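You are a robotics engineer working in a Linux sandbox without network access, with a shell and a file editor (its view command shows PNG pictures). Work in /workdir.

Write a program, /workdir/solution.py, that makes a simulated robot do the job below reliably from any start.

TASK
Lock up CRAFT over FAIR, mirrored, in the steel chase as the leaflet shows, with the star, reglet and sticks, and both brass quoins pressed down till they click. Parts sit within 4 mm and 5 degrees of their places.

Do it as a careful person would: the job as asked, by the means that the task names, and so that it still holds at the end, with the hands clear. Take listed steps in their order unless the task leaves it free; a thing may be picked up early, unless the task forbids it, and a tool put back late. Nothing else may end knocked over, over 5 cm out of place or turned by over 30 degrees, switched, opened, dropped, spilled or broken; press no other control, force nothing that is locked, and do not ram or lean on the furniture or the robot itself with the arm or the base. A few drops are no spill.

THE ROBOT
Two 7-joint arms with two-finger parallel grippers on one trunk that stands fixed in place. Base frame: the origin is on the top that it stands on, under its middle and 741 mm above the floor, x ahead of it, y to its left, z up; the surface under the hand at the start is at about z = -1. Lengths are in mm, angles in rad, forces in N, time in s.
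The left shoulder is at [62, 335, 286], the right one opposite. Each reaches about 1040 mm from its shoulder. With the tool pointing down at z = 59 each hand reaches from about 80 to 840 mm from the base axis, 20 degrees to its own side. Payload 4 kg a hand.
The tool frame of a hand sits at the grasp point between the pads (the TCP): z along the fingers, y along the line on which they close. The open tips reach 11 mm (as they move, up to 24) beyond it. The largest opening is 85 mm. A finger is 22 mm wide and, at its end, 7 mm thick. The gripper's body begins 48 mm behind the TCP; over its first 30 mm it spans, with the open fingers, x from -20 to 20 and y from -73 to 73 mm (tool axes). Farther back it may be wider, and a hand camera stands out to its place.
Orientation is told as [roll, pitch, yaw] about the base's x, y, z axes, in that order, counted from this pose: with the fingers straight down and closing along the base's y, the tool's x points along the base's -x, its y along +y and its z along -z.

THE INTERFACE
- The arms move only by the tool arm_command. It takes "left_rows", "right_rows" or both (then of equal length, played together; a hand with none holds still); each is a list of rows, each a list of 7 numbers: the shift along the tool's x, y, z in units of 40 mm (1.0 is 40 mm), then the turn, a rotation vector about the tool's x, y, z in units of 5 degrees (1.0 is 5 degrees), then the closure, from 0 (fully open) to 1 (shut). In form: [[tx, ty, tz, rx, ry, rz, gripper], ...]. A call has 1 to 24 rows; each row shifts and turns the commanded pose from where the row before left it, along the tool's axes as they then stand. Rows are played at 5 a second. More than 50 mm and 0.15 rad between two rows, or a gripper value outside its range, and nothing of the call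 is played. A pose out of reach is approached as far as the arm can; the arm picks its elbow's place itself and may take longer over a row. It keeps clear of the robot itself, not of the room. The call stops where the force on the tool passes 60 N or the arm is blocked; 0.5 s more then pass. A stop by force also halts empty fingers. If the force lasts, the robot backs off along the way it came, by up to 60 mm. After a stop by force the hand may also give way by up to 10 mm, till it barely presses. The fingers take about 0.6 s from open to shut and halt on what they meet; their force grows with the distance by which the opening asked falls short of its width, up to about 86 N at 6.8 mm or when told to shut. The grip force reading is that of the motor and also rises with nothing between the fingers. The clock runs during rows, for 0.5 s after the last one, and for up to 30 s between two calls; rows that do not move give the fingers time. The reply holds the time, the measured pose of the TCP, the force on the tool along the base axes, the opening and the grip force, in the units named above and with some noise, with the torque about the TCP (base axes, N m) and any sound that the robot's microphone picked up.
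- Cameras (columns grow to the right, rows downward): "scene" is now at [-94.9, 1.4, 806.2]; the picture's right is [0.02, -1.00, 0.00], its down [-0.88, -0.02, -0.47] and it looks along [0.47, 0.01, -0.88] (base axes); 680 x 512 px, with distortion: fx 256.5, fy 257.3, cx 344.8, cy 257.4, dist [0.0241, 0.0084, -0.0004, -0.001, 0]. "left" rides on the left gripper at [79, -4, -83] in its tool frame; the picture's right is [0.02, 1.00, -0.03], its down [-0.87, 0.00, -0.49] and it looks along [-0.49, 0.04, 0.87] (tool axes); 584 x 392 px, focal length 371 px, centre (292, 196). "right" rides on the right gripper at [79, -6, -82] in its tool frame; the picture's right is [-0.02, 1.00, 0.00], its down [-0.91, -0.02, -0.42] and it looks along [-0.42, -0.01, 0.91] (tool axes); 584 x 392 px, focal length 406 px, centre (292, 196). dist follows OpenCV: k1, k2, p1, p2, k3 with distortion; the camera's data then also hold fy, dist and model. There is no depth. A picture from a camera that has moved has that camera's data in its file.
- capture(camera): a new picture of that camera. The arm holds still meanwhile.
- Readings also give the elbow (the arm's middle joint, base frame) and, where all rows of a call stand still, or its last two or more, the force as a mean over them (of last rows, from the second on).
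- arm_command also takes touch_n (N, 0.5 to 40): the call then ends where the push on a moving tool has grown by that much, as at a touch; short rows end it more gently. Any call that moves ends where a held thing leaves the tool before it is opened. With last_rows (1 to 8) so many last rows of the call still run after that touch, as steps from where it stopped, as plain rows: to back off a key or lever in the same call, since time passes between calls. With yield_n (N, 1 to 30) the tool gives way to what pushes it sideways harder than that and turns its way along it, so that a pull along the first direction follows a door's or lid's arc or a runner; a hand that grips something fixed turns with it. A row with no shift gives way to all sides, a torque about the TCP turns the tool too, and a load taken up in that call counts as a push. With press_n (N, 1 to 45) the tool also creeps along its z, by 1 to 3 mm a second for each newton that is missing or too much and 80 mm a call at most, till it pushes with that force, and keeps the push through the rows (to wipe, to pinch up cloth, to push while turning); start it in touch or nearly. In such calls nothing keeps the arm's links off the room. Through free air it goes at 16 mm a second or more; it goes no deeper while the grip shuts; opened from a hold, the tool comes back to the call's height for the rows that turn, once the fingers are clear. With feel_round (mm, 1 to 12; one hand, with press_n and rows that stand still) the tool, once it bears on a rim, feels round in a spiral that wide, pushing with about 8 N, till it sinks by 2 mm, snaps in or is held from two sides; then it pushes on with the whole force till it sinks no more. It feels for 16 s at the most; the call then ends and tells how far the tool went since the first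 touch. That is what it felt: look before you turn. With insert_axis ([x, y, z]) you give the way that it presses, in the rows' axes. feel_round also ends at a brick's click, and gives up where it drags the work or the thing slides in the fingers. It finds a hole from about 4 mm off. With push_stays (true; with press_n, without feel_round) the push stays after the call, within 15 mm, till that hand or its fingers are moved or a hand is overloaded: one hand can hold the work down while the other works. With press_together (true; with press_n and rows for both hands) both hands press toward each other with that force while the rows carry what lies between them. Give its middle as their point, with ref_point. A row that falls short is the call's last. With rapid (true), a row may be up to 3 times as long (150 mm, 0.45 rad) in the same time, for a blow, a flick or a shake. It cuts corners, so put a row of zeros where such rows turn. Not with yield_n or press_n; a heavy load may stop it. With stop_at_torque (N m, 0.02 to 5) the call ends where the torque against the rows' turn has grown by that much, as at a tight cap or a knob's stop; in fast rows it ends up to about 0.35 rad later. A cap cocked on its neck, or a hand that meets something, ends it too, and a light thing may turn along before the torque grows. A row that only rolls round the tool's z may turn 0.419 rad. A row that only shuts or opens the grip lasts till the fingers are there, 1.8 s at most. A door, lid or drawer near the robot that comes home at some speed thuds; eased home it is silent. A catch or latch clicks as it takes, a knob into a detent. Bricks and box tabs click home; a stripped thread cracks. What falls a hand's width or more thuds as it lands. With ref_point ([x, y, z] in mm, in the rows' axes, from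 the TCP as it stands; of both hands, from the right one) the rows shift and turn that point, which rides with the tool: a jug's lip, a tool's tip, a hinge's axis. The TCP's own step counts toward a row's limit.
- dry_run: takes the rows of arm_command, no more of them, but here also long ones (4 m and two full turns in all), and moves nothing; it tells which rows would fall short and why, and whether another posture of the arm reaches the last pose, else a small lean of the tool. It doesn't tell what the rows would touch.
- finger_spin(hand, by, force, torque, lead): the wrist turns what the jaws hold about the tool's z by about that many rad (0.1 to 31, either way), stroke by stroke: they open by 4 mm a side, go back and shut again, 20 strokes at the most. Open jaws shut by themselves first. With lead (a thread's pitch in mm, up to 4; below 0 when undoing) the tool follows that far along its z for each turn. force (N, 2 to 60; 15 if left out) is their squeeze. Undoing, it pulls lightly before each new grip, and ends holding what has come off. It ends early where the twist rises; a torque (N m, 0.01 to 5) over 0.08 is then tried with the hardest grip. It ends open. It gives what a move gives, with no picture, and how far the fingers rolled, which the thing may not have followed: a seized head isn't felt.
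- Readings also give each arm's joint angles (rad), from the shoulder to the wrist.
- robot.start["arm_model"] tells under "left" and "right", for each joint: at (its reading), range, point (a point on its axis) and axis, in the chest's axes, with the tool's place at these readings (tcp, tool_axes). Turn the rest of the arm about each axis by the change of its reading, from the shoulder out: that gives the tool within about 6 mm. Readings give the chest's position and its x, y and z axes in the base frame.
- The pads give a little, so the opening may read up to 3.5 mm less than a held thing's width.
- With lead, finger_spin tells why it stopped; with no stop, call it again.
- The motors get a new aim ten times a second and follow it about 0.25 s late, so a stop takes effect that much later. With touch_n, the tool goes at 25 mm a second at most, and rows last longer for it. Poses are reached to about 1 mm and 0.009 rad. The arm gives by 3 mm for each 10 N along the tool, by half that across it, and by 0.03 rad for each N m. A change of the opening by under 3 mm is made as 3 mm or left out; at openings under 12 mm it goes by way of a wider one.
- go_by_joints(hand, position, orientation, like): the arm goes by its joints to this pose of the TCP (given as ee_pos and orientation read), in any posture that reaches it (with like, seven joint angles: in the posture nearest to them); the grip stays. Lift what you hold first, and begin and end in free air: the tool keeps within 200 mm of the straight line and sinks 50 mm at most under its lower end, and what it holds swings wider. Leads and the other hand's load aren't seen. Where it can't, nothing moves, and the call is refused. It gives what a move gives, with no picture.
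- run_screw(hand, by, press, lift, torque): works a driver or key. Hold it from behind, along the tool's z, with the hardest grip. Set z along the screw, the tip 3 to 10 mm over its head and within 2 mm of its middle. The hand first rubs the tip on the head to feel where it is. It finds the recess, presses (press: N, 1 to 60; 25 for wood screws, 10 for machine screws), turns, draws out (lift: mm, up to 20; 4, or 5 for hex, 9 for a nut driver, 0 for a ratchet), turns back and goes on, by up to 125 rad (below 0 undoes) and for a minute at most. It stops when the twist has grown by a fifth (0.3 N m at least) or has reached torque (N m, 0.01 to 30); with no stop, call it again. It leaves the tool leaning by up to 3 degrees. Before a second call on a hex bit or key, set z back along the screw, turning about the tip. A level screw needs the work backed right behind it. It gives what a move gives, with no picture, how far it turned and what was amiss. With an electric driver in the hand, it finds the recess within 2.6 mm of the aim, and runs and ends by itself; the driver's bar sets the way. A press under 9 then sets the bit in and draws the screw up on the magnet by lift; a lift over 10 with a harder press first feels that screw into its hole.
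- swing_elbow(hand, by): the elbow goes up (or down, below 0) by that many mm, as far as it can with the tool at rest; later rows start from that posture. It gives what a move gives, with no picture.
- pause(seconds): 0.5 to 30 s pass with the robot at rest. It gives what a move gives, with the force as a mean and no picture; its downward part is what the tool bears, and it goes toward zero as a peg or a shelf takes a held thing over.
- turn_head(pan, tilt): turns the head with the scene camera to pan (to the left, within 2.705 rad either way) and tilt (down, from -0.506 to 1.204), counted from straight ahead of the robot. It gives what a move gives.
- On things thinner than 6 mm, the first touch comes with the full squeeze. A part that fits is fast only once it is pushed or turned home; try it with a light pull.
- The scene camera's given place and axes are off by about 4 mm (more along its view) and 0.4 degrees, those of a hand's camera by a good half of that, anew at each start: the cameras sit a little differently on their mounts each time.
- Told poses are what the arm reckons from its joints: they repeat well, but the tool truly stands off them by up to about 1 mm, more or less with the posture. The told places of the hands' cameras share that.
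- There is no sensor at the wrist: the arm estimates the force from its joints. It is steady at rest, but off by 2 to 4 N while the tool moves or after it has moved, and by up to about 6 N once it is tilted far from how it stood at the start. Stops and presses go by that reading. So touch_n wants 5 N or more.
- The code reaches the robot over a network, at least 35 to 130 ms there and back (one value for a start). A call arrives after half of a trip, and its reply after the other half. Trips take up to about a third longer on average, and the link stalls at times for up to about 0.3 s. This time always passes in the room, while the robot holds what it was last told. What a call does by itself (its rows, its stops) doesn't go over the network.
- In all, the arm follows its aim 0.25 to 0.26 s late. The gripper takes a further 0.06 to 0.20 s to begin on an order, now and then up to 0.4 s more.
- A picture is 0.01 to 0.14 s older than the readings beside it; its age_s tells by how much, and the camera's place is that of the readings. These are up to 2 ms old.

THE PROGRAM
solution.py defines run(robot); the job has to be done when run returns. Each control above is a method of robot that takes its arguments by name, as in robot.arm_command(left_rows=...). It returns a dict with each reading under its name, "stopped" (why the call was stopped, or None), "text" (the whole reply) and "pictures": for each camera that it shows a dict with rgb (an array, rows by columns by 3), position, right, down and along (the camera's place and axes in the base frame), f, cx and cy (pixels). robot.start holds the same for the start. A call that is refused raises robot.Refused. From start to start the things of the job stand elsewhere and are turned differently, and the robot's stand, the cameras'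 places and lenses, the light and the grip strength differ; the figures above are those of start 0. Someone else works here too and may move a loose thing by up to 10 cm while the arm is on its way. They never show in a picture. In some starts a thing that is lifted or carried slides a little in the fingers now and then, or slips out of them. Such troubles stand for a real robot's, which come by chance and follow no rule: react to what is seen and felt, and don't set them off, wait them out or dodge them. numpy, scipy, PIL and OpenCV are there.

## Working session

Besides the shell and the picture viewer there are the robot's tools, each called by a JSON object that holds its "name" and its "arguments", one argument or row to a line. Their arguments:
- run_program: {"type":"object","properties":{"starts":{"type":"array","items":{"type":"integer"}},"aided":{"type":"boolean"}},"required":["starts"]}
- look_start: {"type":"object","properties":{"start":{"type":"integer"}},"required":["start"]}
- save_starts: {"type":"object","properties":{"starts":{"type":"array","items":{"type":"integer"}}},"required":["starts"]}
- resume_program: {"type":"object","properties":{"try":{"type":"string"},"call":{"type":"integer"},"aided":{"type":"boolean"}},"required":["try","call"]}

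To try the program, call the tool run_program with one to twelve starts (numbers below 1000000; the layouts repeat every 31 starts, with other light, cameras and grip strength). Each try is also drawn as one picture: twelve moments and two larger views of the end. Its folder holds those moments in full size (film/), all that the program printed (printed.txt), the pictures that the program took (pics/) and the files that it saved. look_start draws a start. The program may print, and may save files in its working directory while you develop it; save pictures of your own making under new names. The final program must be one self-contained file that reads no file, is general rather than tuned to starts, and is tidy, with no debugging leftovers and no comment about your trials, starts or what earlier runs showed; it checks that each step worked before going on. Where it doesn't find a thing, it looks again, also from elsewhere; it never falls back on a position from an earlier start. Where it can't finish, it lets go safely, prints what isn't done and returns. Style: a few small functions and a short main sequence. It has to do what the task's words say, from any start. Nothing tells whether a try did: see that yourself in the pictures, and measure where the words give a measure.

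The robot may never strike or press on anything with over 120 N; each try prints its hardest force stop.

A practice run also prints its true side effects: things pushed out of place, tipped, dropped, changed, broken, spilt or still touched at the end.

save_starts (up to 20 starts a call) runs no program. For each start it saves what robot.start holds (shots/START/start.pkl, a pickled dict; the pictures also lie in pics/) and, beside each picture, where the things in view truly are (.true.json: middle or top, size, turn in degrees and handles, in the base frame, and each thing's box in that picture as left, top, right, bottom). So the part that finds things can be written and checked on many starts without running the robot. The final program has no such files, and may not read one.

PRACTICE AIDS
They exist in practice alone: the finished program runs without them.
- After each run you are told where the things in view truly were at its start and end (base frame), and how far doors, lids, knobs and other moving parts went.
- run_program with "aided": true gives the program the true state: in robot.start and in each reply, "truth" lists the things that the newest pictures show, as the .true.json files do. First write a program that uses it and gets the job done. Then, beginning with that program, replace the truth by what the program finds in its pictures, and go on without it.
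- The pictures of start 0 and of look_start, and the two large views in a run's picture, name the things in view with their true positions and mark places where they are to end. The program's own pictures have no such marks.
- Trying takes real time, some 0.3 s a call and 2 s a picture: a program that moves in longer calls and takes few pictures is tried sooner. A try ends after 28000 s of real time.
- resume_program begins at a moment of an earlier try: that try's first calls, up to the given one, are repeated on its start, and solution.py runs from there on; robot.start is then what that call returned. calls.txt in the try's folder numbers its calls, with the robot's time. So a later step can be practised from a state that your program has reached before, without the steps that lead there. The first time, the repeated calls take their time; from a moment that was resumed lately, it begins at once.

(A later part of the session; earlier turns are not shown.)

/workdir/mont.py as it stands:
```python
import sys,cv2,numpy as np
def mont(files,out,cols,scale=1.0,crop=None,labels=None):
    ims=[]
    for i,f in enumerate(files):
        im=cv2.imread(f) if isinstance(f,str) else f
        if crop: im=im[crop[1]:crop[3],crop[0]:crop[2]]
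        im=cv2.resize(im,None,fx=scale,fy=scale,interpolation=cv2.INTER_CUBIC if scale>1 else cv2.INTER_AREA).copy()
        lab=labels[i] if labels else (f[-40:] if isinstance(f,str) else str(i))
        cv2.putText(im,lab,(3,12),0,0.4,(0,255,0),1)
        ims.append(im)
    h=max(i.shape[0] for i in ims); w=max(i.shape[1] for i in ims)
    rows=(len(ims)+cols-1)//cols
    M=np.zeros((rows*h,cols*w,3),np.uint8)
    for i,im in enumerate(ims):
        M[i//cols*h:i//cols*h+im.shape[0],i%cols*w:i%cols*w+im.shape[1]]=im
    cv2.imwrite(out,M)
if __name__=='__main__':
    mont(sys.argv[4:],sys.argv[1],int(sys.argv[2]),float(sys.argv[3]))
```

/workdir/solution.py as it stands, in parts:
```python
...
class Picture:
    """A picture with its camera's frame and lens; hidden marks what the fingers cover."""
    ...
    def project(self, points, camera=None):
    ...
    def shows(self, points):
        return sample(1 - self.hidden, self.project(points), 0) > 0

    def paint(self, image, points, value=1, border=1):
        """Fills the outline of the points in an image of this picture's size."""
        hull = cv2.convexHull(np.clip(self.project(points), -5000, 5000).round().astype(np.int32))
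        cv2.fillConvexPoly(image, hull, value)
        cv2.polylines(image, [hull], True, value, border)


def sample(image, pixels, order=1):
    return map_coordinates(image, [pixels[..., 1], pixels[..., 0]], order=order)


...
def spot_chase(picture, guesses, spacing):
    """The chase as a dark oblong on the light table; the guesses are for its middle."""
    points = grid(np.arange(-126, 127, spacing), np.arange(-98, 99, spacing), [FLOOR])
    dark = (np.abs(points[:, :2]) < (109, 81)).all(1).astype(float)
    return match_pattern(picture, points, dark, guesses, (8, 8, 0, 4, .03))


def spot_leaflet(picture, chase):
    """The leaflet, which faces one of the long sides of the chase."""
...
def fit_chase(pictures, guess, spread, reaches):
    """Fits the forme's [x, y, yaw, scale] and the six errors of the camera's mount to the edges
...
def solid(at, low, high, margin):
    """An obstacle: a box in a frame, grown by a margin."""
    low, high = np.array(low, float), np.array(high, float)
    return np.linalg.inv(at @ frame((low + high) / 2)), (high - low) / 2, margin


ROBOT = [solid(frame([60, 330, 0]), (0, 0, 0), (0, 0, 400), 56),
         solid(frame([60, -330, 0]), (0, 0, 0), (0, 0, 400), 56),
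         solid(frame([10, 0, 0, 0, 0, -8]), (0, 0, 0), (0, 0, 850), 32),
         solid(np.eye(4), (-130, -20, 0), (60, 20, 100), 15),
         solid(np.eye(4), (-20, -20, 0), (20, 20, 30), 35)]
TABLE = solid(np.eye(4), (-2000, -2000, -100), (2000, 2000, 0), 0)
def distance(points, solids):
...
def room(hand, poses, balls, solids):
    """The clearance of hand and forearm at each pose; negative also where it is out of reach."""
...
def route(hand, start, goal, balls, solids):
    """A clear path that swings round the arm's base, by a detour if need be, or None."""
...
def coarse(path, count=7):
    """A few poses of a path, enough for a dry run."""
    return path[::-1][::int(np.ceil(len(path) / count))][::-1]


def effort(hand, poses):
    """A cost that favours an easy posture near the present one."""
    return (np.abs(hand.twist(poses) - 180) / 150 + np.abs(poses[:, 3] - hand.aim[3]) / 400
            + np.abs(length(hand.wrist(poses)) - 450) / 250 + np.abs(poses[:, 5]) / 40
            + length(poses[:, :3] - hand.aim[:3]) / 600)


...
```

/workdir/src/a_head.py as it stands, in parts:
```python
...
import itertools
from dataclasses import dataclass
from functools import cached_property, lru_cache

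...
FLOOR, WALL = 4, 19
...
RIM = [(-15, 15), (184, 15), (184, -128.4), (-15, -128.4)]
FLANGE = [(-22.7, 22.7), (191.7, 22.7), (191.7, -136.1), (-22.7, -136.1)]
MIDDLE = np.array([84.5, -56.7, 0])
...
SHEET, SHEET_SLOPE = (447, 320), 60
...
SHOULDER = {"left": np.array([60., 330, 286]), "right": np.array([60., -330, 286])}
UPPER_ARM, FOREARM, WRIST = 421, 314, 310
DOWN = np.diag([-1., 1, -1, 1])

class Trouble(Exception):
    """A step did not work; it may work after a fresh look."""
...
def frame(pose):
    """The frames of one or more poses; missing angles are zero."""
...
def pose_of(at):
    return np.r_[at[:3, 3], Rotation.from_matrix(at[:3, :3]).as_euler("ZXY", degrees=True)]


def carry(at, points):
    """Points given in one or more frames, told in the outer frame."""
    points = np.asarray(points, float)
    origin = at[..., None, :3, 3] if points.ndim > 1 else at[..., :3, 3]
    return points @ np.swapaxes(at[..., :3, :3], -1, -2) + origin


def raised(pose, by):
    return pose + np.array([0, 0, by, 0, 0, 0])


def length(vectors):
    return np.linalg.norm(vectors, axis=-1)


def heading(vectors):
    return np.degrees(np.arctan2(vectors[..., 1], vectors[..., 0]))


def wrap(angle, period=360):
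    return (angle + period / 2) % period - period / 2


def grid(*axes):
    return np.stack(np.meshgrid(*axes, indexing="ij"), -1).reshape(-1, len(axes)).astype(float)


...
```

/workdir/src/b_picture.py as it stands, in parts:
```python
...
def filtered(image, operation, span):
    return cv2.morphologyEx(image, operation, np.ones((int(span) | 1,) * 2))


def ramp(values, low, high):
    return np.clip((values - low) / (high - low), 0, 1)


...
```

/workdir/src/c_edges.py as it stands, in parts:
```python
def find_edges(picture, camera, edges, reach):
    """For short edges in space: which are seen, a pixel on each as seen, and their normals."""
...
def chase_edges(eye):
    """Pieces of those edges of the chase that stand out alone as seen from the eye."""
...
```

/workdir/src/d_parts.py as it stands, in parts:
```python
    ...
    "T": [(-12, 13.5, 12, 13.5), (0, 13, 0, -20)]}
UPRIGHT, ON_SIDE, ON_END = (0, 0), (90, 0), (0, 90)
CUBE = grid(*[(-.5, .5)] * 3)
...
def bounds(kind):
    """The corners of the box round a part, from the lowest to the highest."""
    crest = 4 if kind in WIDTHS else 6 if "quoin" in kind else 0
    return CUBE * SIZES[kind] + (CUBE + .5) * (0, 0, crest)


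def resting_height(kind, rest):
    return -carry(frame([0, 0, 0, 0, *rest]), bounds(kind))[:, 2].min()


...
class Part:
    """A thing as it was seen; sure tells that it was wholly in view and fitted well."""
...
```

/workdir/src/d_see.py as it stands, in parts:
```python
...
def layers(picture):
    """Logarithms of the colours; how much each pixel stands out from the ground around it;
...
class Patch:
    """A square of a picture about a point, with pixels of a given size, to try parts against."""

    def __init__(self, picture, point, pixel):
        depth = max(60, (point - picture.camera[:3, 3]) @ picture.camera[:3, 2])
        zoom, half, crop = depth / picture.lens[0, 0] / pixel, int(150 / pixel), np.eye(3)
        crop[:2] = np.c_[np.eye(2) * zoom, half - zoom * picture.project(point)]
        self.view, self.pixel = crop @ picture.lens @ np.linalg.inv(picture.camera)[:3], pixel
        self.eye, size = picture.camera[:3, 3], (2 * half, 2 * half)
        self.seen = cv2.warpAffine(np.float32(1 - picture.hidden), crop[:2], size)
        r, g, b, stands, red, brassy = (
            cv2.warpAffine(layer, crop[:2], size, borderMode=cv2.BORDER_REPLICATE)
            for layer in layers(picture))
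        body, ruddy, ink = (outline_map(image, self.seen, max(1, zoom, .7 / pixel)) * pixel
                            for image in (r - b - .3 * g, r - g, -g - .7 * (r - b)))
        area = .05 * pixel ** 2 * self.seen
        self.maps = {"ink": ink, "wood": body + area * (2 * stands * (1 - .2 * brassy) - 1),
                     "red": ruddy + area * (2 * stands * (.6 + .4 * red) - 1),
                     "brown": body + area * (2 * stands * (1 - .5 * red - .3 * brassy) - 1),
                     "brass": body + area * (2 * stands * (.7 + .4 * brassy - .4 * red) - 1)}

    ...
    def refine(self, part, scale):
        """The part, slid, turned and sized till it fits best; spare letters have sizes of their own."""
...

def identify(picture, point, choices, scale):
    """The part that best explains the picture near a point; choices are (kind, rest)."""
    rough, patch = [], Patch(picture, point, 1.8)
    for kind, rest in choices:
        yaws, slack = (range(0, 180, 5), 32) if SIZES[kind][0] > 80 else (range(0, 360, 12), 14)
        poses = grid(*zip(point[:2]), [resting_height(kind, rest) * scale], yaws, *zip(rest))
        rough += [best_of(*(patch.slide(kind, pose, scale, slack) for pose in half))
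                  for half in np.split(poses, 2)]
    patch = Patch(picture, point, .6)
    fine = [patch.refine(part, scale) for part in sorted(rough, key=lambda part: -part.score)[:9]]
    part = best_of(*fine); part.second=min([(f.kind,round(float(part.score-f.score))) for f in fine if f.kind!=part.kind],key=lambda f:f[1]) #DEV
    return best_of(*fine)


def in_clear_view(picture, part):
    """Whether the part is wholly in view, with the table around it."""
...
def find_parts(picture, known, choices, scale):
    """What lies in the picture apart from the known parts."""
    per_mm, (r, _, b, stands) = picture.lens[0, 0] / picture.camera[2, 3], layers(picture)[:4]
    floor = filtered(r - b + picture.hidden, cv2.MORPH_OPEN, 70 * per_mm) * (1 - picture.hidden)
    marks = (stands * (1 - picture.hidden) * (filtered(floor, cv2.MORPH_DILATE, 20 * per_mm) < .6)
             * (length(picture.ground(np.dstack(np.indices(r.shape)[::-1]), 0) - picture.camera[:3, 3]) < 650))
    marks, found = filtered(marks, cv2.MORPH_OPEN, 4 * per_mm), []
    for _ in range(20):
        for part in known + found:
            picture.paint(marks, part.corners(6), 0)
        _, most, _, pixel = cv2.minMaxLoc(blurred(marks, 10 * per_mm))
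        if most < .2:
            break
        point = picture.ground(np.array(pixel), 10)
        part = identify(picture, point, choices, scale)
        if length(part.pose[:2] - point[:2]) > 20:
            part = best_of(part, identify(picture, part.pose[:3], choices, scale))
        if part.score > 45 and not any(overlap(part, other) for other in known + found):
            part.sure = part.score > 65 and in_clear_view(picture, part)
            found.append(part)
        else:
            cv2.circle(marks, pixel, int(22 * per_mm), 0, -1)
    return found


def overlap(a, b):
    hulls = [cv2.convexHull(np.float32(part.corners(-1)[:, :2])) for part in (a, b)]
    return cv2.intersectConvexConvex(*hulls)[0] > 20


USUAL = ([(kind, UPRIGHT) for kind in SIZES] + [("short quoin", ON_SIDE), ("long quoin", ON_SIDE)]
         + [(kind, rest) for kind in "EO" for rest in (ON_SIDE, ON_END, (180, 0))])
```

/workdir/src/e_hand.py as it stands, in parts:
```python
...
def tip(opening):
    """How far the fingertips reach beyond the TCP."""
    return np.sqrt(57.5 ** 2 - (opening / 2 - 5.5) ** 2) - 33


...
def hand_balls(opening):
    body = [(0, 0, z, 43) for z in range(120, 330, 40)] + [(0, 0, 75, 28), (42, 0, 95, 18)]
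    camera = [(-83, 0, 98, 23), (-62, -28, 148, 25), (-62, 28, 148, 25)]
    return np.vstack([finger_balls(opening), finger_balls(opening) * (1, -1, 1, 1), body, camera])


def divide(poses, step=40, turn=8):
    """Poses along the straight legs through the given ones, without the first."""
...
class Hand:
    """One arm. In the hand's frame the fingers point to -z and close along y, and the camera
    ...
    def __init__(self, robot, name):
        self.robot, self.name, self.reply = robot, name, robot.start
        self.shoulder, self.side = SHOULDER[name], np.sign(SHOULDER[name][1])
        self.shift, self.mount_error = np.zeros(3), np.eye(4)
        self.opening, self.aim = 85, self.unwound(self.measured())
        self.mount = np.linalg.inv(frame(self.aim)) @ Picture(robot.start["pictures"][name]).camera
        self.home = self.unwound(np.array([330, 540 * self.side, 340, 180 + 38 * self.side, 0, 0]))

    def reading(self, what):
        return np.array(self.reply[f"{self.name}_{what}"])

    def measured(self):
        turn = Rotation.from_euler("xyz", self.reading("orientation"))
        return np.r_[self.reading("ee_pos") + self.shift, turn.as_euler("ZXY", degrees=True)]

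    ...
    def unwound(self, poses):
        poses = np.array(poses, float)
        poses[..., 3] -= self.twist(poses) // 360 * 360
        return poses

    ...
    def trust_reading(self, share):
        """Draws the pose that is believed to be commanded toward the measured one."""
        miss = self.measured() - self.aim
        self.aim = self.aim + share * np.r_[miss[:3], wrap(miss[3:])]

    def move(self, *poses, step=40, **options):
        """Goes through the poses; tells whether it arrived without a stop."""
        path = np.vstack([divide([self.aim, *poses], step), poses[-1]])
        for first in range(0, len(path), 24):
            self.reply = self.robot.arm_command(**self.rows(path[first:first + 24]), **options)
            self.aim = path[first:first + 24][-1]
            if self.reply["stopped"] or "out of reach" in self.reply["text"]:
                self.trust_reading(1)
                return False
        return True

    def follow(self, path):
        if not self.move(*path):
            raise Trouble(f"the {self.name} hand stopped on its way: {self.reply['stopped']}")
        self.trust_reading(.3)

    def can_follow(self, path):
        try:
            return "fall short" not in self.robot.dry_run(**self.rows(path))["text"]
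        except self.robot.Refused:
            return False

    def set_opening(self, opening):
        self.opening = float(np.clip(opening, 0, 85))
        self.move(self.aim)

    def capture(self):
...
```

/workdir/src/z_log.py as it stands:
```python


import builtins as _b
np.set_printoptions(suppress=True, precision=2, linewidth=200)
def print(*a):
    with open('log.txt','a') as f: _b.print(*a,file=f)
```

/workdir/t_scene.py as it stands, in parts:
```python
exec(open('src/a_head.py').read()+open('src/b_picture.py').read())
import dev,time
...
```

View /workdir/tmp/m.png

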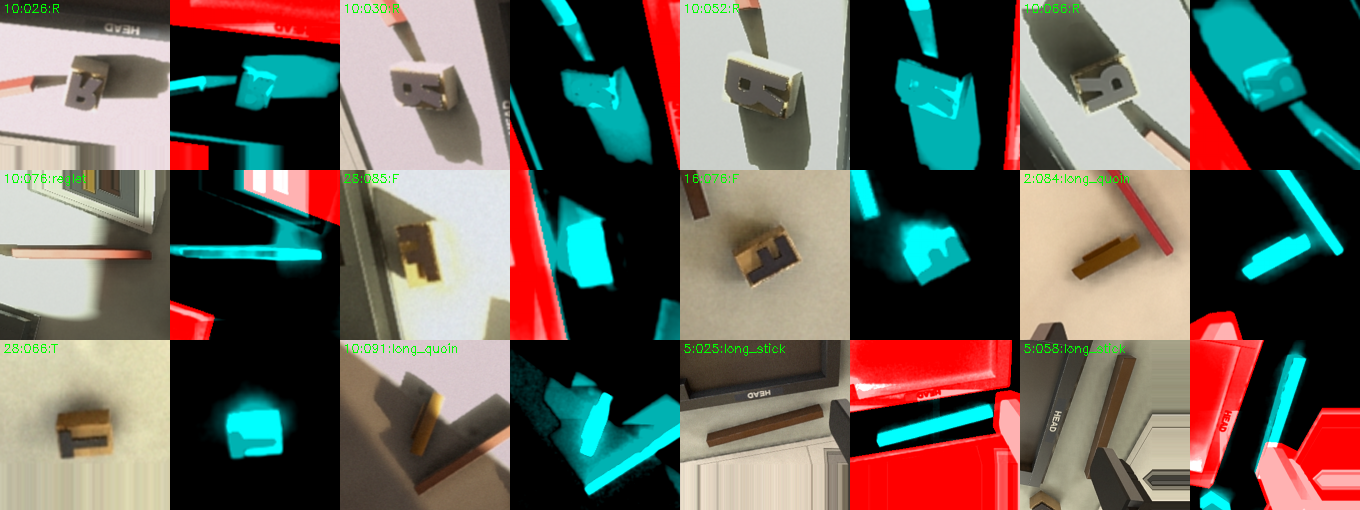

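```bash
cd /workdir && python3 - <<'EOF'
s=open('src/d_see.py').read()
s=s.replace("def __init__(self, picture, point, pixel):","def __init__(self, picture, point, pixel, others=()):")
s=s.replace("""        self.seen = cv2.warpAffine(np.float32(1 - picture.hidden), crop[:2], size)
""","""        seen = np.float32(1 - picture.hidden)
        for other in others:
            picture.paint(seen, other.corners(), 0)
        self.seen = cv2.warpAffine(seen, crop[:2], size)
""")
s=s.replace("def identify(picture, point, choices, scale):","def identify(picture, point, choices, scale, others=()):").replace("Patch(picture, point, 1.8)","Patch(picture, point, 1.8, others)").replace("Patch(picture, point, .6)","Patch(picture, point, .6, others)")
s=s.replace("identify(picture, point, choices, scale)\n","identify(picture, point, choices, scale, known + found)\n").replace("identify(picture, part.pose[:3], choices, scale))","identify(picture, part.pose[:3], choices, scale, known + found))")
s=s.replace("key=lambda f:f[1]) #DEV","key=lambda f:f[1],default=None) #DEV")
open('src/d_see.py','w').write(s)
s=open('src/a_head.py').read()
s=s.replace("""    return np.r_[at[:3, 3], Rotation.from_matrix(at[:3, :3]).as_euler("ZXY", degrees=True)]
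""","""    angles = (heading(at[..., 1::-1, 1] * (1, -1)), np.degrees(np.arcsin(np.clip(at[..., 2, 1], -1, 1))),
              heading(at[..., 2, 2::-2] * (1, -1)))
    return np.concatenate([at[..., :3, 3], np.stack(angles, -1)], -1)
""")
open('src/a_head.py','w').write(s)
s=open('src/e_hand.py').read()
s=s.replace("        self.opening, self.aim = 85,","        self.grip = None\n        self.opening, self.aim = 85,")
s=s.replace("""    def set_opening(self""","""    def balls(self):
        \"\"\"The hand with what it holds.\"\"\"
        return hand_balls(self.opening) if self.grip is None else self.grip.balls()

    def set_opening(self""")
s=s.replace("""        path = np.vstack([divide([self.aim, *poses], step), poses[-1]])
""","""        path = np.vstack([divide([self.aim, *poses], step), poses[-1]])
""")
s=s.replace("""            if self.reply["stopped"] or "out""","""            if self.reply["stopped"] or "ound" in self.reply["text"] or "reach" in self.reply["text"]: print('   !',self.name,self.reply["text"][:150].replace('\\n',' '),'...',[l for l in self.reply["text"].split('\\n') if 'ound' in l]) #DEV
            if self.reply["stopped"] or "out""")
open('src/e_hand.py','w').write(s)
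EOF
cat > src/g_bench.py <<'EOF'
# ---------------------------------------------------------------- the bench

class Bench:
    """The hands, and what is known of the things on the table."""

    def __init__(self, robot):
        self.robot, self.hands = robot, [Hand(robot, name) for name in SHOULDER]
        self.fixed, self.loose = list(ROBOT), []
        self.forme, self.scale, self.scene = frame([0, 0, -100]), 1, None
        self.dice, self.whim = np.random.default_rng(0), 0

    def in_forme(self, x, y, z, *angles):
        return self.forme @ frame([x * self.scale, y * self.scale, z * self.scale, *angles])

    def middle(self):
        return self.in_forme(*MIDDLE)[:3, 3]

    def solids(self, hand, but=None):
        """What a hand has to keep clear of."""
        chase = [solid(self.forme, np.r_[outline[3], 0] * self.scale, np.r_[outline[1], top] * self.scale, 0)
                 for outline, top in ((FLANGE, FLOOR), (RIM, FLOOR + 22))]
        parts = [solid(frame(part.pose), *bounds(part.kind)[[0, -1]] * part.scale, 0 if part.sure else 3)
                 for part in self.loose if part is not but]
        busy = [solid(frame(other.aim), (-60, -30, 100), (0, 30, 400), 50)
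                for other in self.hands if other is not hand and other.grip]
        return [TABLE, *self.fixed, *chase, *parts, *busy]

    def ranked(self, options):
        """The options by their first item, a cost; after failures chance has a say."""
        return sorted(options, key=lambda option: option[0] + self.whim * self.dice.random())

    def reach(self, hand, pose):
        """Brings a hand to the pose, with the other one out of the way, if that can be done."""
        path = route(hand, hand.aim, pose, hand.balls(), self.solids(hand))
        if path is None or not hand.can_follow(coarse(path)):
            print('   no way', hand.name, path is None, hand.aim.round(), pose.round()) #DEV
            return False
        for other in self.hands:
            if other is not hand and not other.grip and pose is not hand.home:
                self.park(other)
        hand.follow(path)
        return True

    def go(self, hand, pose):
        if not self.reach(hand, pose):
            raise Trouble(f"the {hand.name} hand finds no way")

    def park(self, hand):
        if length(hand.aim - hand.home) > 10:
            self.go(hand, hand.home)

    def look(self, point, away, hands=None, yaw=None):
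        """A picture of a point from about that far above it, by one of the hands."""
        options = []
        for hand in hands or self.hands:
            poses = grid([0], [0], [0], np.arange(0, 360, 20) + (yaw or 0), [0], (-20, 0, 12, 24, 45, 60))
            poses[:, :3] = point - carry(frame(poses), carry(hand.mount, [0, -.08 * away, away]))
            poses = hand.unwound(poses)
            sights = carry(frame(poses), hand.mount[:3, 3]) - point
            free = distance(point + sights[:, None] * np.linspace(.15, .9, 12)[:, None], self.fixed).min(1)
            good = (room(hand, poses, hand_balls(85), self.solids(hand)) > 12) & (free > 5)
            costs = (effort(hand, poses) + np.degrees(np.arccos(sights[:, 2] / length(sights))) / 15
                     + ramp(free, 50, 0) * 4 + (0 if yaw is None else np.abs(wrap(poses[:, 3] - yaw)) / 20))
            options += [(cost, hand, pose) for cost, pose in zip(costs[good], poses[good])]
        for _, hand, pose in self.ranked(options)[:12]:
            hand.opening = 85
            if self.reach(hand, pose):
                return hand.capture()
        raise Trouble("a place cannot be looked at")

    def follow_chase(self, picture, spread):
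        """Corrects the place of the chase, which slides easily; tells whether it was seen."""
        x, y, _, yaw = pose_of(self.forme)[:4]
        fit, share = fit_chase([picture], np.r_[x, y, yaw, self.scale, np.zeros(6)],
                               np.r_[spread, spread, spread / 2, np.zeros(7)], (8, 5, 3, 2))
        print('   chase', (fit[:3] - (x, y, yaw)).round(2), round(share, 2)) #DEV
        if share > .45:
            self.forme = frame([*fit[:2], 0, fit[2]])
        return share > .45

    def hide_fixtures(self, picture):
        ball = grid(*[(-1, 0, 1)] * 3)
        for inverse, half, margin in self.fixed:
            corners = 2 * half * CUBE[:, None] + margin * ball / np.maximum(length(ball), 1)[:, None]
            picture.paint(picture.hidden, carry(np.linalg.inv(inverse), corners.reshape(-1, 3)))
        outline = np.vstack([np.insert(line, 2, z, 1) for line, z in ((FLANGE, 0), (FLANGE, FLOOR), (RIM, WALL))])
        picture.paint(picture.hidden, carry(self.forme, outline * self.scale), border=3)

    def take_stock(self, picture, choices=USUAL):
        """Brings the list of loose parts up to date with a picture."""
        self.hide_fixtures(picture)
        kept = []
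        for part in self.loose:
            if not in_clear_view(picture, part):
                kept.append(part)
            elif part.sure:
                again = Patch(picture, part.pose[:3], .6).refine(part, self.scale)
                kept += [part] * bool(again.score > .7 * part.score and length(again.pose - part.pose) < 5)
        new = find_parts(picture, [part for part in kept if part.sure], choices, self.scale)
        print('   saw', [(p.kind, p.pose[[0,1,3,4,5]].round().astype(int).tolist(), round(p.score), bool(p.sure), p.second) for p in new]) #DEV
        self.loose = [part for part in kept if not any(overlap(part, other) for other in new)] + new

    def search(self, kinds, near, choices=USUAL):
        """Looks over the table, outward from a point, till all these kinds are known."""
        unseen = self.middle() + grid(range(-800, 801, 30), range(-800, 801, 30), [0])
        r, _, b = (sample(layer, self.scene.project(unseen)) for layer in layers(self.scene)[:3])
        unseen = unseen[(r - b < .55) & (distance(unseen, self.fixed) > 10) & self.scene.shows(unseen)]
        for _ in range(22):
            known = [part.kind for part in self.loose if part.sure]
            if all(known.count(kind) >= kinds.count(kind) for kind in kinds) or not len(unseen):
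                return
            hints = [length(unseen - part.pose[:3]) < 30 for part in self.loose if not part.sure]
            weights = np.exp(-length(unseen - near) / 180) * (1 + 10 * np.any(hints, 0))
            close = length(unseen - unseen[:, None]) < 150
            best = (close @ weights).argmax()
            point = np.average(unseen[close[best]], 0, weights[close[best]])
            point = unseen[length(unseen - point).argmin()]
            seen = length(unseen - point) < 50
            print('  search', point.round()) #DEV
            with suppress(Trouble):
                picture = self.look(point, 400)
                self.take_stock(picture, choices)
                seen |= picture.shows(unseen[:, None] + CUBE * (60, 60, 0)).all(1)
            unseen = unseen[~seen]


def straighten(hand):
    """Brings an arm home in a plain posture with the elbow up."""
    hand.move(np.r_[400, 380 * hand.side, 400, hand.aim[3:]])
    way = hand.side * hand.robot.start["arm_model"][hand.name]["axis"][0][2]
    hand.reply = hand.robot.go_by_joints(
        hand=hand.name, position=[*hand.home[:2].tolist(), 400],
        orientation=[0, 0, float(np.radians(wrap(hand.home[3])))],
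        like=[float(.66 * way), .15, 0, 1.45, 0, 1.55, 0])
    hand.aim = hand.unwound(hand.measured())
    hand.follow([hand.home])


def find_fixtures(bench):
    """Finds the chase and the leaflet roughly, with the head's camera."""
    bench.scene = Picture(bench.robot.capture(camera="scene")["pictures"]["scene"])
    chase, chase_fit = spot_chase(bench.scene, grid(range(150, 701, 25), range(-400, 401, 25), [-4],
                                                    range(0, 180, 15), [1.06]))
    (x, y, _, yaw, size), leaflet_fit = spot_leaflet(bench.scene, chase)
    print('fixtures', chase, chase_fit, x, y, yaw, size, leaflet_fit) #DEV
    if chase_fit < .4 or leaflet_fit < .3:
        raise Trouble("the chase and the leaflet are not seen")
    bench.fixed = [*ROBOT, solid(frame([x, y, 0, yaw, SHEET_SLOPE]), (-SHEET[0] / 2 * size, 0, -190),
                                 (SHEET[0] / 2 * size, SHEET[1] * size, 0), 10)]
    bench.scale = chase[4]
    bench.forme = frame([*chase[:2], 0, yaw + wrap(chase[3] - yaw, 180)]) @ frame(-MIDDLE * bench.scale)


def calibrate(bench, hand):
    """Feels the height of the chase's floor, and measures chase and camera from several sides."""
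    middle, yaw = bench.middle(), pose_of(bench.forme)[3]
    ahead = heading(middle - hand.shoulder) + 180
    above = hand.unwound([*middle[:2], 70, ahead + wrap(yaw - ahead, 90), 0, 0])
    hand.opening = 14
    bench.go(hand, above)
    hand.follow([raised(above, -25)])
    if hand.move(raised(above, -62), step=1.5, touch_n=5):
        raise Trouble("the floor of the chase is not felt")
    error = FLOOR * bench.scale + tip(14) - hand.measured()[2]
    hand.shift[2] += error
    hand.aim = raised(hand.aim, error)
    hand.follow([raised(above, 30)])
    pictures = [bench.look(middle, away, [hand], ahead + turn)
                for away, turn in ((230, -130), (380, -130), (380, -40), (230, 45), (380, 50), (300, 135))]
    rough, _ = spot_chase(pictures[2], [*middle, yaw, bench.scale])
    guess = np.r_[carry(frame(rough[:4]), -MIDDLE * rough[4])[:2], rough[3:], np.zeros(6)]
    fit, share = fit_chase(pictures, guess, np.array([10, 10, 5, .1, 3, 3, 8, .5, .5, .5]), (10, 7, 4, 3, 2, 2))
    print('calibrated', hand.name, hand.shift, rough, fit, fit[3].round(3), share) #DEV
    if share < .6:
        raise Trouble("the chase is not seen clearly")
    bench.forme, bench.scale = frame([*fit[:2], 0, fit[2]]), fit[3]
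    hand.mount_error = hand.mount_error @ frame(fit[4:])


EOF
cat > src/h_grip.py <<'EOF'
# ---------------------------------------------------------------- gripping

@dataclass
class Grip:
    """A hand's pose on a part, the width between its fingers, and its frame in the part's."""
    hand: Hand
    part: Part
    pose: np.ndarray
    width: float
    hold: np.ndarray
    cost: float = 0

    def balls(self):
        size = np.array(SIZES[self.part.kind]) * self.part.scale - 6
        load = carry(np.linalg.inv(self.hold), grid(np.linspace(-.5, .5, 7), (-.5, .5), (-.5, .5)) * size)
        return np.r_[hand_balls(self.width), np.insert(load, 3, 3, 1)]

    def pose_for(self, at):
        """The hand's pose that puts the part at a frame."""
        return self.hand.unwound(pose_of(at @ self.hold))


def withdrawn(poses, by):
    poses = np.array(poses)
    poses[..., :3] = carry(frame(poses), [0, 0, by])
    return poses


def has_room(hand, poses, opening, solids):
    return np.minimum(*(room(hand, withdrawn(poses, by), hand_balls(opening), solids) for by in (0, 45)))


def grips_on(bench, part, variants):
    """The free grips on a part among variants of (shift along the fingers' width, height of
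    the tips over the part's middle, skew, pitch)."""
    at, found = frame(part.pose), []
    for hand, axis, turn in itertools.product(bench.hands, range(3), (-90, 90)):
        low, high = bounds(part.kind)[[0, -1], axis] * bench.scale
        if abs(at[2, axis]) > .5 or high - low > 70:
            continue
        centred = frame([*at[:3, 3] + at[:3, axis] * (low + high) / 2, heading(at[:3, axis]) + turn])
        span = np.abs(centred[:3, 0] @ at[:3, :3]) @ SIZES[part.kind]
        usable = variants[np.abs(variants[:, 0]) <= max(0, span / 2 - 12)]
        poses = frame(np.insert(usable, (1, 3), 0, 1)) @ frame([0, 0, tip(high - low)])
        poses = hand.unwound(pose_of(centred @ poses))
        free = has_room(hand, poses, high - low + GAPE, bench.solids(hand, part))
        costs = effort(hand, poses) + np.abs(usable) @ (.03, 0, .15, 0) + usable[:, 1] / 4 + ramp(free, 4, 0)
        found += [Grip(hand, part, pose, high - low, np.linalg.inv(at) @ frame(pose), cost)
                  for pose, cost in zip(poses[free > 1], costs[free > 1])]
    return found


def free_spots(bench, part, rest):
    """Frames at which a part could be laid down handily, and their costs."""
    middle, solids = bench.middle(), bench.solids(None, part)[1:]
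    steps = range(-360, 361, 30)
    poses = grid(middle[0] + steps, middle[1] + steps, [resting_height(part.kind, rest) * bench.scale + .5],
                 range(0, 360, 30), *zip(rest))
    along = np.linspace(-.5, .5, 5)[:, None] * (SIZES[part.kind][0], 0, 0)
    r, _, b = (sample(filtered(layer, cv2.MORPH_DILATE, 1), bench.scene.project(poses[:, :3])) for layer in layers(bench.scene)[:3])
    farthest = np.maximum(*(length(poses[:, :2] - shoulder[:2]) for shoulder in SHOULDER.values()))
    costs = (length(poses[:, :3] - middle) / 200 + length(poses[:, :3] - part.pose[:3]) / 600
             + 20 * ramp(distance(carry(frame(poses), along), solids).min(1), 50, 15)
             + 5 * ramp(distance(poses[:, :3] + (0, 0, 100), bench.fixed), 150, 50)
             + 5 * ramp(farthest, 640, 720) + 50 * (poses[:, 0] < 100) + 50 * (r - b > .55))
    best = np.argsort(costs)[:150]
    return frame(poses[best]), costs[best]


def delivery_costs(bench, grip, targets, clearance=1):
    """What it costs to bring a gripped part to each of the frames; infinite where it cannot."""
    poses, costs = grip.pose_for(targets), np.full(len(targets), np.inf)
    if frame(poses[0])[2, 2] > .45:
        free = has_room(grip.hand, poses, grip.width + 4, bench.solids(grip.hand, grip.part)) > clearance
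        costs[free] = (grip.cost + effort(grip.hand, poses) + np.abs(poses[:, 3] - grip.pose[3]) / 150)[free]
    return costs


def first_feasible(bench, options):
    """The cheapest plan that the arms can follow; a plan is a list of (grip, frame to bring it to)."""
    def feasible(grip, target):
        hand, end = grip.hand, grip.pose_for(target)
        stops = [hand.aim, withdrawn(grip.pose, 45), raised(end, 30)]
        legs = [route(hand, a, b, hand_balls(grip.width), bench.solids(hand, grip.part))
                for a, b in zip(stops, stops[1:])]
        return all(leg is not None for leg in legs) and hand.can_follow(
            np.vstack([coarse(legs[0]), grip.pose, coarse(legs[1]), end]))

    plans = [plan for cost, plan in bench.ranked(options)[:10] if cost < 40]
    return next((plan for plan in plans if all(feasible(*leg) for leg in plan)), None)


def plan_direct(bench, part, target):
    """A plan that takes an upright part from above, by the top of its body, straight to the target."""
    if frame(part.pose)[2, 2] < .9:
        return None
    turns = (0, 90, 180, 270) if part.kind == "star" else (0,) if part.kind in "CRAFT" else (0, 180)
    options = []
    for grip in grips_on(bench, part, grid((0, -20, 20), [SIZES[part.kind][2] / 2 * bench.scale - BITE], [0], [0])):
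        for turn in turns:
            twin = replace(grip, hold=frame([0, 0, 0, turn]) @ grip.hold)
            if abs(twin.hold[1, 1]) > .9:
                options.append((delivery_costs(bench, twin, target[None])[0], [(twin, target)]))
    return first_feasible(bench, options)


def plan_relay(bench, part, rest):
    """A plan that lays a part down on a free spot, tipping it to the given rest if need be."""
    spots, spot_costs = free_spots(bench, part, rest)
    options = []
    for grip in grips_on(bench, part, grid((0, -50, 50), (-4, 0, 2.5, 5), (0, -25, 25), range(-60, 61, 15))):
        if abs((spots[0] @ grip.hold)[2, 1]) < .1:
            options.append(grip)
    plans = []
    for grip in sorted(options, key=lambda grip: grip.cost)[:60]:
        costs = delivery_costs(bench, grip, spots) + spot_costs
        plans.append((costs.min(), [(grip, spots[costs.argmin()])]))
    return first_feasible(bench, plans)


def plan_handover(bench, part):
    """A plan that rolls a long part upright by passing it from one hand to the other."""
    spots, spot_costs = free_spots(bench, part, UPRIGHT)
    aloft, options = spots @ frame([0, 0, 60, 0, part.pose[4] / 2]), []
    for giver in grips_on(bench, part, grid([-20], (-2, 2), [0], [-15])):
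        hand, width = next(hand for hand in bench.hands if hand is not giver.hand), SIZES[part.kind][1] * bench.scale
        hold = (frame([0, 0, 0, 180 * (giver.hold[0, 0] > 0)]) @ frame([-20, 0, -1, 0, 0, -15])
                @ frame([0, 0, tip(width)]))
        taker = Grip(hand, part, hand.aim, width, hold)
        apart = (carry(aloft @ hold, [0, 0, WRIST]) - carry(aloft @ giver.hold, [0, 0, WRIST]))[:, 1]
        costs = (spot_costs + delivery_costs(bench, giver, aloft, 10) + delivery_costs(bench, taker, aloft, 10)
                 + delivery_costs(bench, taker, spots) + 50 * ramp(apart * hand.side, 400, 200))
        for i in np.argsort(costs)[:3]:
            options.append((costs[i], [(giver, aloft[i]), (replace(taker, pose=taker.pose_for(aloft[i])), spots[i])]))
    return first_feasible(bench, options)


def take(bench, grip):
    """Closes a hand on a part, and checks that it is between the fingers."""
    hand = grip.hand
    hand.opening = grip.width + GAPE
    bench.go(hand, withdrawn(grip.pose, 45))
    if not hand.move(grip.pose, step=6, touch_n=8):
        raise Trouble(f"the fingers met something at the {grip.part.kind}")
    hand.set_opening(grip.width - SQUEEZE)
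    print('   gap', hand.reading("finger_gap"), round(grip.width, 1), hand.reading("grip_force"), hand.reading("wrist_force"), (hand.measured() - hand.aim)[:3]) #DEV
    if abs(hand.reading("finger_gap") - grip.width) > 2.5:
        hand.set_opening(grip.width + GAPE)
        raise Trouble(f"the {grip.part.kind} is not between the fingers")
    hand.grip = grip
    bench.loose = [part for part in bench.loose if part is not grip.part]


def let_go(hand, gape):
    hand.set_opening(hand.grip.width + gape)
    hand.grip = None
    hand.follow(divide([hand.aim, withdrawn(hand.aim, 45)], 15))


def carry_to(bench, grip, target):
    """Lifts a held part clear and brings it to a frame."""
    hand = grip.hand
    lowest = carry(frame(hand.aim), grip.balls()[:, :3])[:, 2].min()
    hand.follow(divide([hand.aim, raised(hand.aim, max(0, 42 - lowest))], 15))
    bench.go(hand, grip.pose_for(target))


def lay_down(bench, grip, spot):
    carry_to(bench, grip, frame([0, 0, 35]) @ spot)
    grip.hand.move(grip.pose_for(spot), step=5, touch_n=7)
    bench.loose.append(replace(grip.part, pose=pose_of(spot)))
    let_go(grip.hand, 8)


EOF
cat > src/i_job.py <<'EOF'
# ---------------------------------------------------------------- the job

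@dataclass
class Place:
    """Where a part is let go in the forme and how high the fingertips are then; from which
    side it slides in, and how far its leading end dips meanwhile."""
    kind: str
    x: float
    y: float
    yaw: float = 0
    tips: float = FLOOR + 19
    lead: tuple = (4, -4)
    dip: float = 0


def line_of_type(kinds, y, tips):
    ends = np.cumsum([WIDTHS[kind] for kind in kinds])
    return [Place(kind, end - WIDTHS[kind] / 2, y, tips=tips) for kind, end in zip(kinds, ends)]


PLACES = [*line_of_type("CRAFT"[::-1], -20, WALL + 1.5),
          Place("reglet", 72.2, -66, tips=FLOOR + 9, lead=(5, 0)),
          *line_of_type(["star", *"FAIR"[::-1]], -68, FLOOR + 19),
          Place("short stick", 151.5, -44.4, -90, FLOOR + 23, (0, -5), 4),
          Place("long stick", 78.4, -96.4, 0, FLOOR + 23, (5, 0), 4),
          Place("short quoin", 165.7, -44.8, 90, WALL + 2, (0, 0)),
          Place("long quoin", 72.6, -110.1, 0, WALL + 2, (0, 0))]


def over(bench, place, lead, height, dip=0):
    """The frame of a part off its place by shares of its lead, with its middle at a height."""
    x, y = (place.x, place.y) + np.multiply(lead, place.lead)
    return bench.in_forme(x, y, height / bench.scale, place.yaw, 0, -dip)


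def plan_for(bench, part, place):
    plan = (plan_direct(bench, part, over(bench, place, 1, HOVER)) or plan_relay(bench, part, UPRIGHT)
            or (plan_relay(bench, part, ON_SIDE) if part.kind in WIDTHS else plan_handover(bench, part)))
    if not plan:
        raise Trouble(f"the {part.kind} cannot be reached")
    print('  plan', [(g.hand.name, g.pose.round().tolist(), round(g.width, 1), g.pose_for(t).round().tolist()) for g, t in plan]) #DEV
    return plan


def known(bench, kind, near):
    parts = [part for part in bench.loose if part.kind == kind and part.sure]
    if not parts:
        raise Trouble(f"no {kind} is found")
    return min(parts, key=lambda part: length(part.pose[:3] - near))


def fetch(bench, place):
    """Finds the part, turns it upright if need be, and holds it over its place."""
    for _ in range(4):
        bench.search([place.kind], bench.last_seen)
        part = known(bench, place.kind, bench.middle())
        grip, bench.last_seen = plan_for(bench, part, place)[0][0], part.pose[:3]
        picture = bench.look(part.pose[:3], 190 + SIZES[part.kind][0] * .7, [grip.hand], grip.pose[3])
        bench.loose.remove(part)
        bench.take_stock(picture)
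        (grip, target), *second = plan_for(bench, known(bench, place.kind, part.pose[:3]), place)
        take(bench, grip)
        for taker, spot in second:
            carry_to(bench, grip, target)
            take(bench, taker)
            let_go(grip.hand, 10)
            bench.park(grip.hand)
            grip, target = taker, spot
        if target[2, 3] > HOVER - 1:
            carry_to(bench, grip, target)
            return grip
        lay_down(bench, grip, target)
    raise Trouble(f"the {place.kind} does not come to lie handily")


def set_in(bench, grip, place):
    """Lowers a held part beside its place, slides it home and lets go."""
    hand = grip.hand
    picture = hand.capture()
    held = Part(place.kind, pose_of(picture.hand @ np.linalg.inv(grip.hold)), bench.scale)
    again = Patch(picture, held.pose[:3], .6).refine(held, bench.scale) #DEV
    print('   held', pose_of(np.linalg.inv(frame(held.pose)) @ frame(again.pose))[[0, 1, 3]], round(again.scale / bench.scale, 3), round(again.score)) #DEV
    picture.paint(picture.hidden, held.corners(3))
    bench.follow_chase(picture, 1.5)
    height = place.tips * bench.scale + tip(grip.width) - grip.hold[2, 3]
    steps = [((1, 1), place.dip), ((1, -.2), place.dip), ((-.2, -.2), place.dip), ((0, 0), 0)]
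    for lead, dip in steps:
        ok = hand.move(grip.pose_for(over(bench, place, lead, height, dip)), step=4, touch_n=12)
        print('   slide', ok, bench.forme[:3, :3].T @ hand.reading("wrist_force")) #DEV
    let_go(hand, 3)


def push_reglet(bench, hand, place):
    """Pushes the reglet against the first line with the sides of both fingers."""
    hand.opening = 70
    poses = [pose_of(bench.in_forme(place.x, y, FLOOR, 90) @ frame([0, 0, tip(70) + 2.5]) @ frame([-11, 0, 0])) for y in (-76, -47.5, -52)]
    turn = min((0, 180), key=lambda turn: effort(hand, hand.unwound(poses + np.array([0, 0, 0, turn, 0, 0])))[0])
    start, end, back = hand.unwound(poses + np.array([0, 0, 0, turn, 0, 0]))
    bench.go(hand, raised(start, 35))
    print('   push', hand.move(start, step=5, touch_n=7), hand.move(end, step=3, touch_n=9), hand.reading("wrist_force"))
    hand.follow([back, raised(back, 45)])


def press_quoin(bench, hand, place):
    hand.set_opening(0)
    top = hand.aim.copy()
    top[:3] = carry(bench.in_forme(place.x, place.y, FLOOR + 21), [0, 0, tip(0)])
    hand.follow([raised(top, 15)])
    hand.move(raised(top, -3), step=2, touch_n=6)
    print('   touch', hand.measured()[2] - top[2], hand.reading("wrist_force"))
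    for force in (20, 40):
        hand.move(*[hand.aim] * 6, press_n=force)
        hand.trust_reading(1)
        print('   press', hand.measured()[2] - top[2], hand.reading("wrist_force"), hand.reply["text"], [k for k in hand.reply])
    hand.follow([raised(top, 45)])


def check(bench, hand, place):
    picture = bench.look(bench.middle(), 280, [hand])
    bench.follow_chase(picture, 3)
    y = -44 if place.kind == "reglet" else place.y
    due = Part(place.kind, pose_of(bench.in_forme(place.x, y, FLOOR + SIZES[place.kind][2] / 2, place.yaw)), bench.scale)
    seen = Patch(picture, due.pose[:3], .6).refine(due, bench.scale)
    print('   CHECK', place.kind, pose_of(np.linalg.inv(frame(due.pose)) @ frame(seen.pose))[[0, 1, 3]], round(seen.score))


def run(robot):
    bench = Bench(robot)
    for hand in bench.hands:
        hand.move(np.r_[hand.aim[:2], 400, hand.aim[3:]])
    for hand in bench.hands:
        straighten(hand)
    find_fixtures(bench)
    for hand in bench.hands:
        calibrate(bench, hand)
    bench.last_seen = bench.middle()
    bench.search([place.kind for place in PLACES], bench.middle())
    for place in PLACES:
        for attempt in range(3):
            print(place.kind, attempt, max(h.reply['clock'] for h in bench.hands))
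            try:
                grip = fetch(bench, place)
                set_in(bench, grip, place)
                if place.kind == "reglet":
                    push_reglet(bench, grip.hand, place)
                if "quoin" in place.kind:
                    press_quoin(bench, grip.hand, place)
                check(bench, grip.hand, place)
                break
            except Trouble as trouble:
                print('TROUBLE', trouble)
                for hand in bench.hands:
                    if hand.grip:
                        hand.capture()
                        return
                    if hand.aim[2] < 80:
                        hand.move(withdrawn(hand.aim, 60))
EOF
python3 - <<'EOF'
s=open('/workdir/src/a_head.py').read()
s=s.replace("from dataclasses import dataclass\nfrom functools import cached_property, lru_cache","from contextlib import suppress\nfrom dataclasses import dataclass, replace\nfrom functools import lru_cache")
s=s.replace("DOWN = np.diag","# How far the fingers reach down a part, open beyond its width and shut below it.\nBITE, GAPE, SQUEEZE = 7.5, 12, 4.5\nHOVER = 52\nDOWN = np.diag")
open('/workdir/src/a_head.py','w').write(s)
EOF
mv src/g_tmp.py tmp/; cat > build.sh <<'EOF'
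cd /workdir; cat src/[a-i]_*.py src/z_log.py > solution.py; python3 -c "import solution"
EOF
sh build.sh; python3 -c "
from solution import *
p=np.array([1,2,3,40,-30,50.]); import builtins; builtins.print(pose_of(frame(p)),pose_of(frame([p,-p])),pose_of(frame([0,0,0,30,90,0])))"
```

```text
[  1.   2.   3.  40. -30.  50.] [[  1.   2.   3.  40. -30.  50.]
 [ -1.  -2.  -3. -40.  30. -50.]] [ 0.  0.  0. 45. 90. -0.]
```

```bash
cd /workdir && python3 - <<'EOF'
s=open('src/a_head.py').read()
a=s.index('    angles = (heading'); b=s.index('def carry')
s=s[:a]+'''    angles = Rotation.from_matrix(at[..., :3, :3]).as_euler("ZXY", degrees=True)
    return np.concatenate([at[..., :3, 3], angles], -1)


'''+s[b:]
open('src/a_head.py','w').write(s)
s=open('src/d_parts.py').read().replace("(0, 0), (90, 0), (0, 90)","(0, 0), (89.9, 0), (0, 90)"); open('src/d_parts.py','w').write(s)
EOF
sh build.sh
```

```text
(no output)
```

{"name": "run_program", "arguments": {
  "starts": [5]
}}

```text
start 5: the program crashed; ended at 62 s after 34 calls; force stops 0; side effects: none; picture: runs/009_start5/film.png
truly, at the start (base frame, mm): letter c type block middle [158.0, -116.0, 7.0], turned -65.0 degrees; letter r type block middle [228.0, 436.0, 7.0], turned 149.0 degrees; letter a type block middle [301.0, 205.0, 7.0], turned -3.0 degrees; letter f type block middle [441.0, -114.0, 7.0], turned 64.0 degrees; letter t type block middle [167.0, -32.0, 7.0], turned -172.0 degrees; letter f type block middle [356.0, -237.0, 7.0], turned -155.0 degrees; letter a type block middle [568.0, -355.0, 7.0], turned -68.0 degrees; letter i type block middle [265.0, -131.0, 7.0], turned -169.0 degrees; letter r type block middle [473.0, -342.0, 7.0], turned -88.0 degrees;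 star type block middle [423.0, 431.0, 7.0], turned 69.0 degrees; thin red reglet middle [251.0, 324.0, 3.0], turned 90.0 degrees; short spacing stick middle [283.0, -296.0, 3.0], turned 111.0 degrees; long spacing stick middle [466.0, 53.0, 3.0], turned -79.0 degrees; short quoin middle [466.0, 331.0, 3.0], turned 31.0 degrees; long quoin middle [296.0, 425.0, 3.0], turned -96.0 degrees; poster leaflet middle [617.0, 55.0, 135.0], turned -85.0 degrees
truly, at the end (base frame, mm): letter c type block middle [158.0, -116.0, 7.0], turned -65.0 degrees; letter r type block middle [228.0, 436.0, 7.0], turned 149.0 degrees; letter a type block middle [301.0, 205.0, 7.0], turned -3.0 degrees; letter f type block middle [441.0, -114.0, 7.0], turned 64.0 degrees; letter t type block middle [167.0, -32.0, 7.0], turned -172.0 degrees; letter f type block middle [356.0, -237.0, 7.0], turned -155.0 degrees; letter a type block middle [568.0, -355.0, 7.0], turned -68.0 degrees; letter i type block middle [265.0, -131.0, 7.0], turned -169.0 degrees; letter r type block middle [473.0, -342.0, 7.0], turned -88.0 degrees; star type block middle [423.0, 431.0, 7.0], turned 69.0 degrees; thin red reglet middle [251.0, 324.0, 3.0], turned 90.0 degrees; short spacing stick middle [283.0, -296.0, 3.0], turned 111.0 degrees; long spacing stick middle [466.0, 53.0, 3.0], turned -79.0 degrees; short quoin middle [466.0, 331.0, 3.0], turned 31.0 degrees; long quoin middle [296.0, 425.0, 3.0], turned -96.0 degrees; steel chase middle [329.0, 37.0, 5.0], turned -86.0 degrees
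Traceback (most recent call last):
  File "solution.py", line 1160, in run
    calibrate(bench, hand)
    ~~~~~~~~~^^^^^^^^^^^^^
  File "solution.py", line 832, in calibrate
    bench.go(hand, above)
    ~~~~~~~~^^^^^^^^^^^^^
  File "solution.py", line 718, in go
    raise Trouble(f"the {hand.name} hand finds no way")
<run_path>.Trouble: the right hand finds no way
```

```bash
cd /workdir; cut -c1-330 $(ls -d runs/*/ | tail -1)log.txt | head -150
```

```text
fixtures [332.    48.    -4.    93.75   1.09] 0.8020104017829989 527.9012579999376 54.46941608895513 273.5 0.9975000000000002 0.4908992188507476
   ! left clock: 42.1 left_ee_pos: [332.7, 48.5, 23.5] left_orientation: [0.002, -0.004, 1.637] left_wrist_force: [-1.6, 0.5, 1.1] left_torque: [0.15, -0.01, 0. ... []
calibrated left [0.   0.   5.35] [329.    38.5    0.   -86.25   1.08] [384.04 133.36 -85.93   1.09  -1.06  -0.37   7.15  -0.22   0.05   0.13] 1.086 0.9140625
   no way right False [ 330. -540.  340.  142.   -0.   -0.] [329.  38.  70. 274.   0.   0.]
```

```bash
cd /workdir && cat > t8.py <<'EOF'
from vis import *
P=[Picture(dev.load(f)) for f in sorted(glob.glob('runs/009_start5/pics/*left.png'))[1:]]
for p in P: p.camera=frame([0,0,5.35])@p.camera
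x0=np.array([384.04,133.36,-85.93,1.086,-1.06,-0.37,7.15,-0.22,0.05,0.13])
f0=P[0].lens[0,0]
for df in (.98,.99,1,1.01,1.02):
    for p in P: p.lens[0,0]=p.lens[1,1]=f0*df
    x,share=fit_chase(P,x0,np.array([10,10,5,.1,4,4,10,.6,.6,.6]),(7,4,3,2,2)); F=frame([x[0],x[1],0,x[2]]); E=[]
    for p in P:
        e=chase_edges(carry(np.linalg.inv(F),p.camera[:3,3])/x[3]); cam=p.camera@frame(x[4:]); w=carry(F,e*x[3])
        seen,px,n=find_edges(p,cam,w,2); E.append(((p.project(w[seen].mean(1),cam)-px)*n).sum(1))
    print(df,x,x[3].round(3),round(share,3),np.median(np.abs(np.concatenate(E))).round(3),[len(e) for e in E],np.array([np.median(e) for e in E]))
mont([p.rgb[:,:,::-1].astype(np.uint8) for p in P],'tmp/m.png',3,.7)
EOF
python3 t8.py
```

```text
0.98 [385.01 135.02 -85.91   1.11  -0.77  -0.2    6.79  -0.25   0.     0.09] 1.108 0.913 0.25 [33, 83, 54, 68, 57, 67] [-0.62  0.12 -0.12  0.    0.12 -0.12]
0.99 [384.34 134.3  -85.8    1.1   -0.98  -0.3    6.95  -0.36   0.02   0.13] 1.096 0.918 0.25 [33, 83, 54, 66, 57, 67] [-0.62  0.12 -0.12  0.    0.12 -0.12]
1 [383.63 133.58 -85.68   1.09  -1.08  -0.28   7.18  -0.48   0.06   0.16] 1.085 0.918 0.25 [33, 80, 54, 66, 84, 67] [-0.62  0.12 -0.12  0.    0.12 -0.12]
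1.01 [383.02 132.84 -85.6    1.07  -1.11  -0.32   7.3   -0.56   0.09   0.17] 1.075 0.915 0.25 [33, 80, 54, 66, 84, 67] [-0.75  0.12 -0.06  0.    0.   -0.12]
1.02 [382.4  132.11 -85.51   1.06  -1.1   -0.38   7.47  -0.65   0.12   0.18] 1.064 0.92 0.25 [33, 80, 54, 66, 84, 67] [-0.75  0.12 -0.06  0.    0.   -0.12]
```

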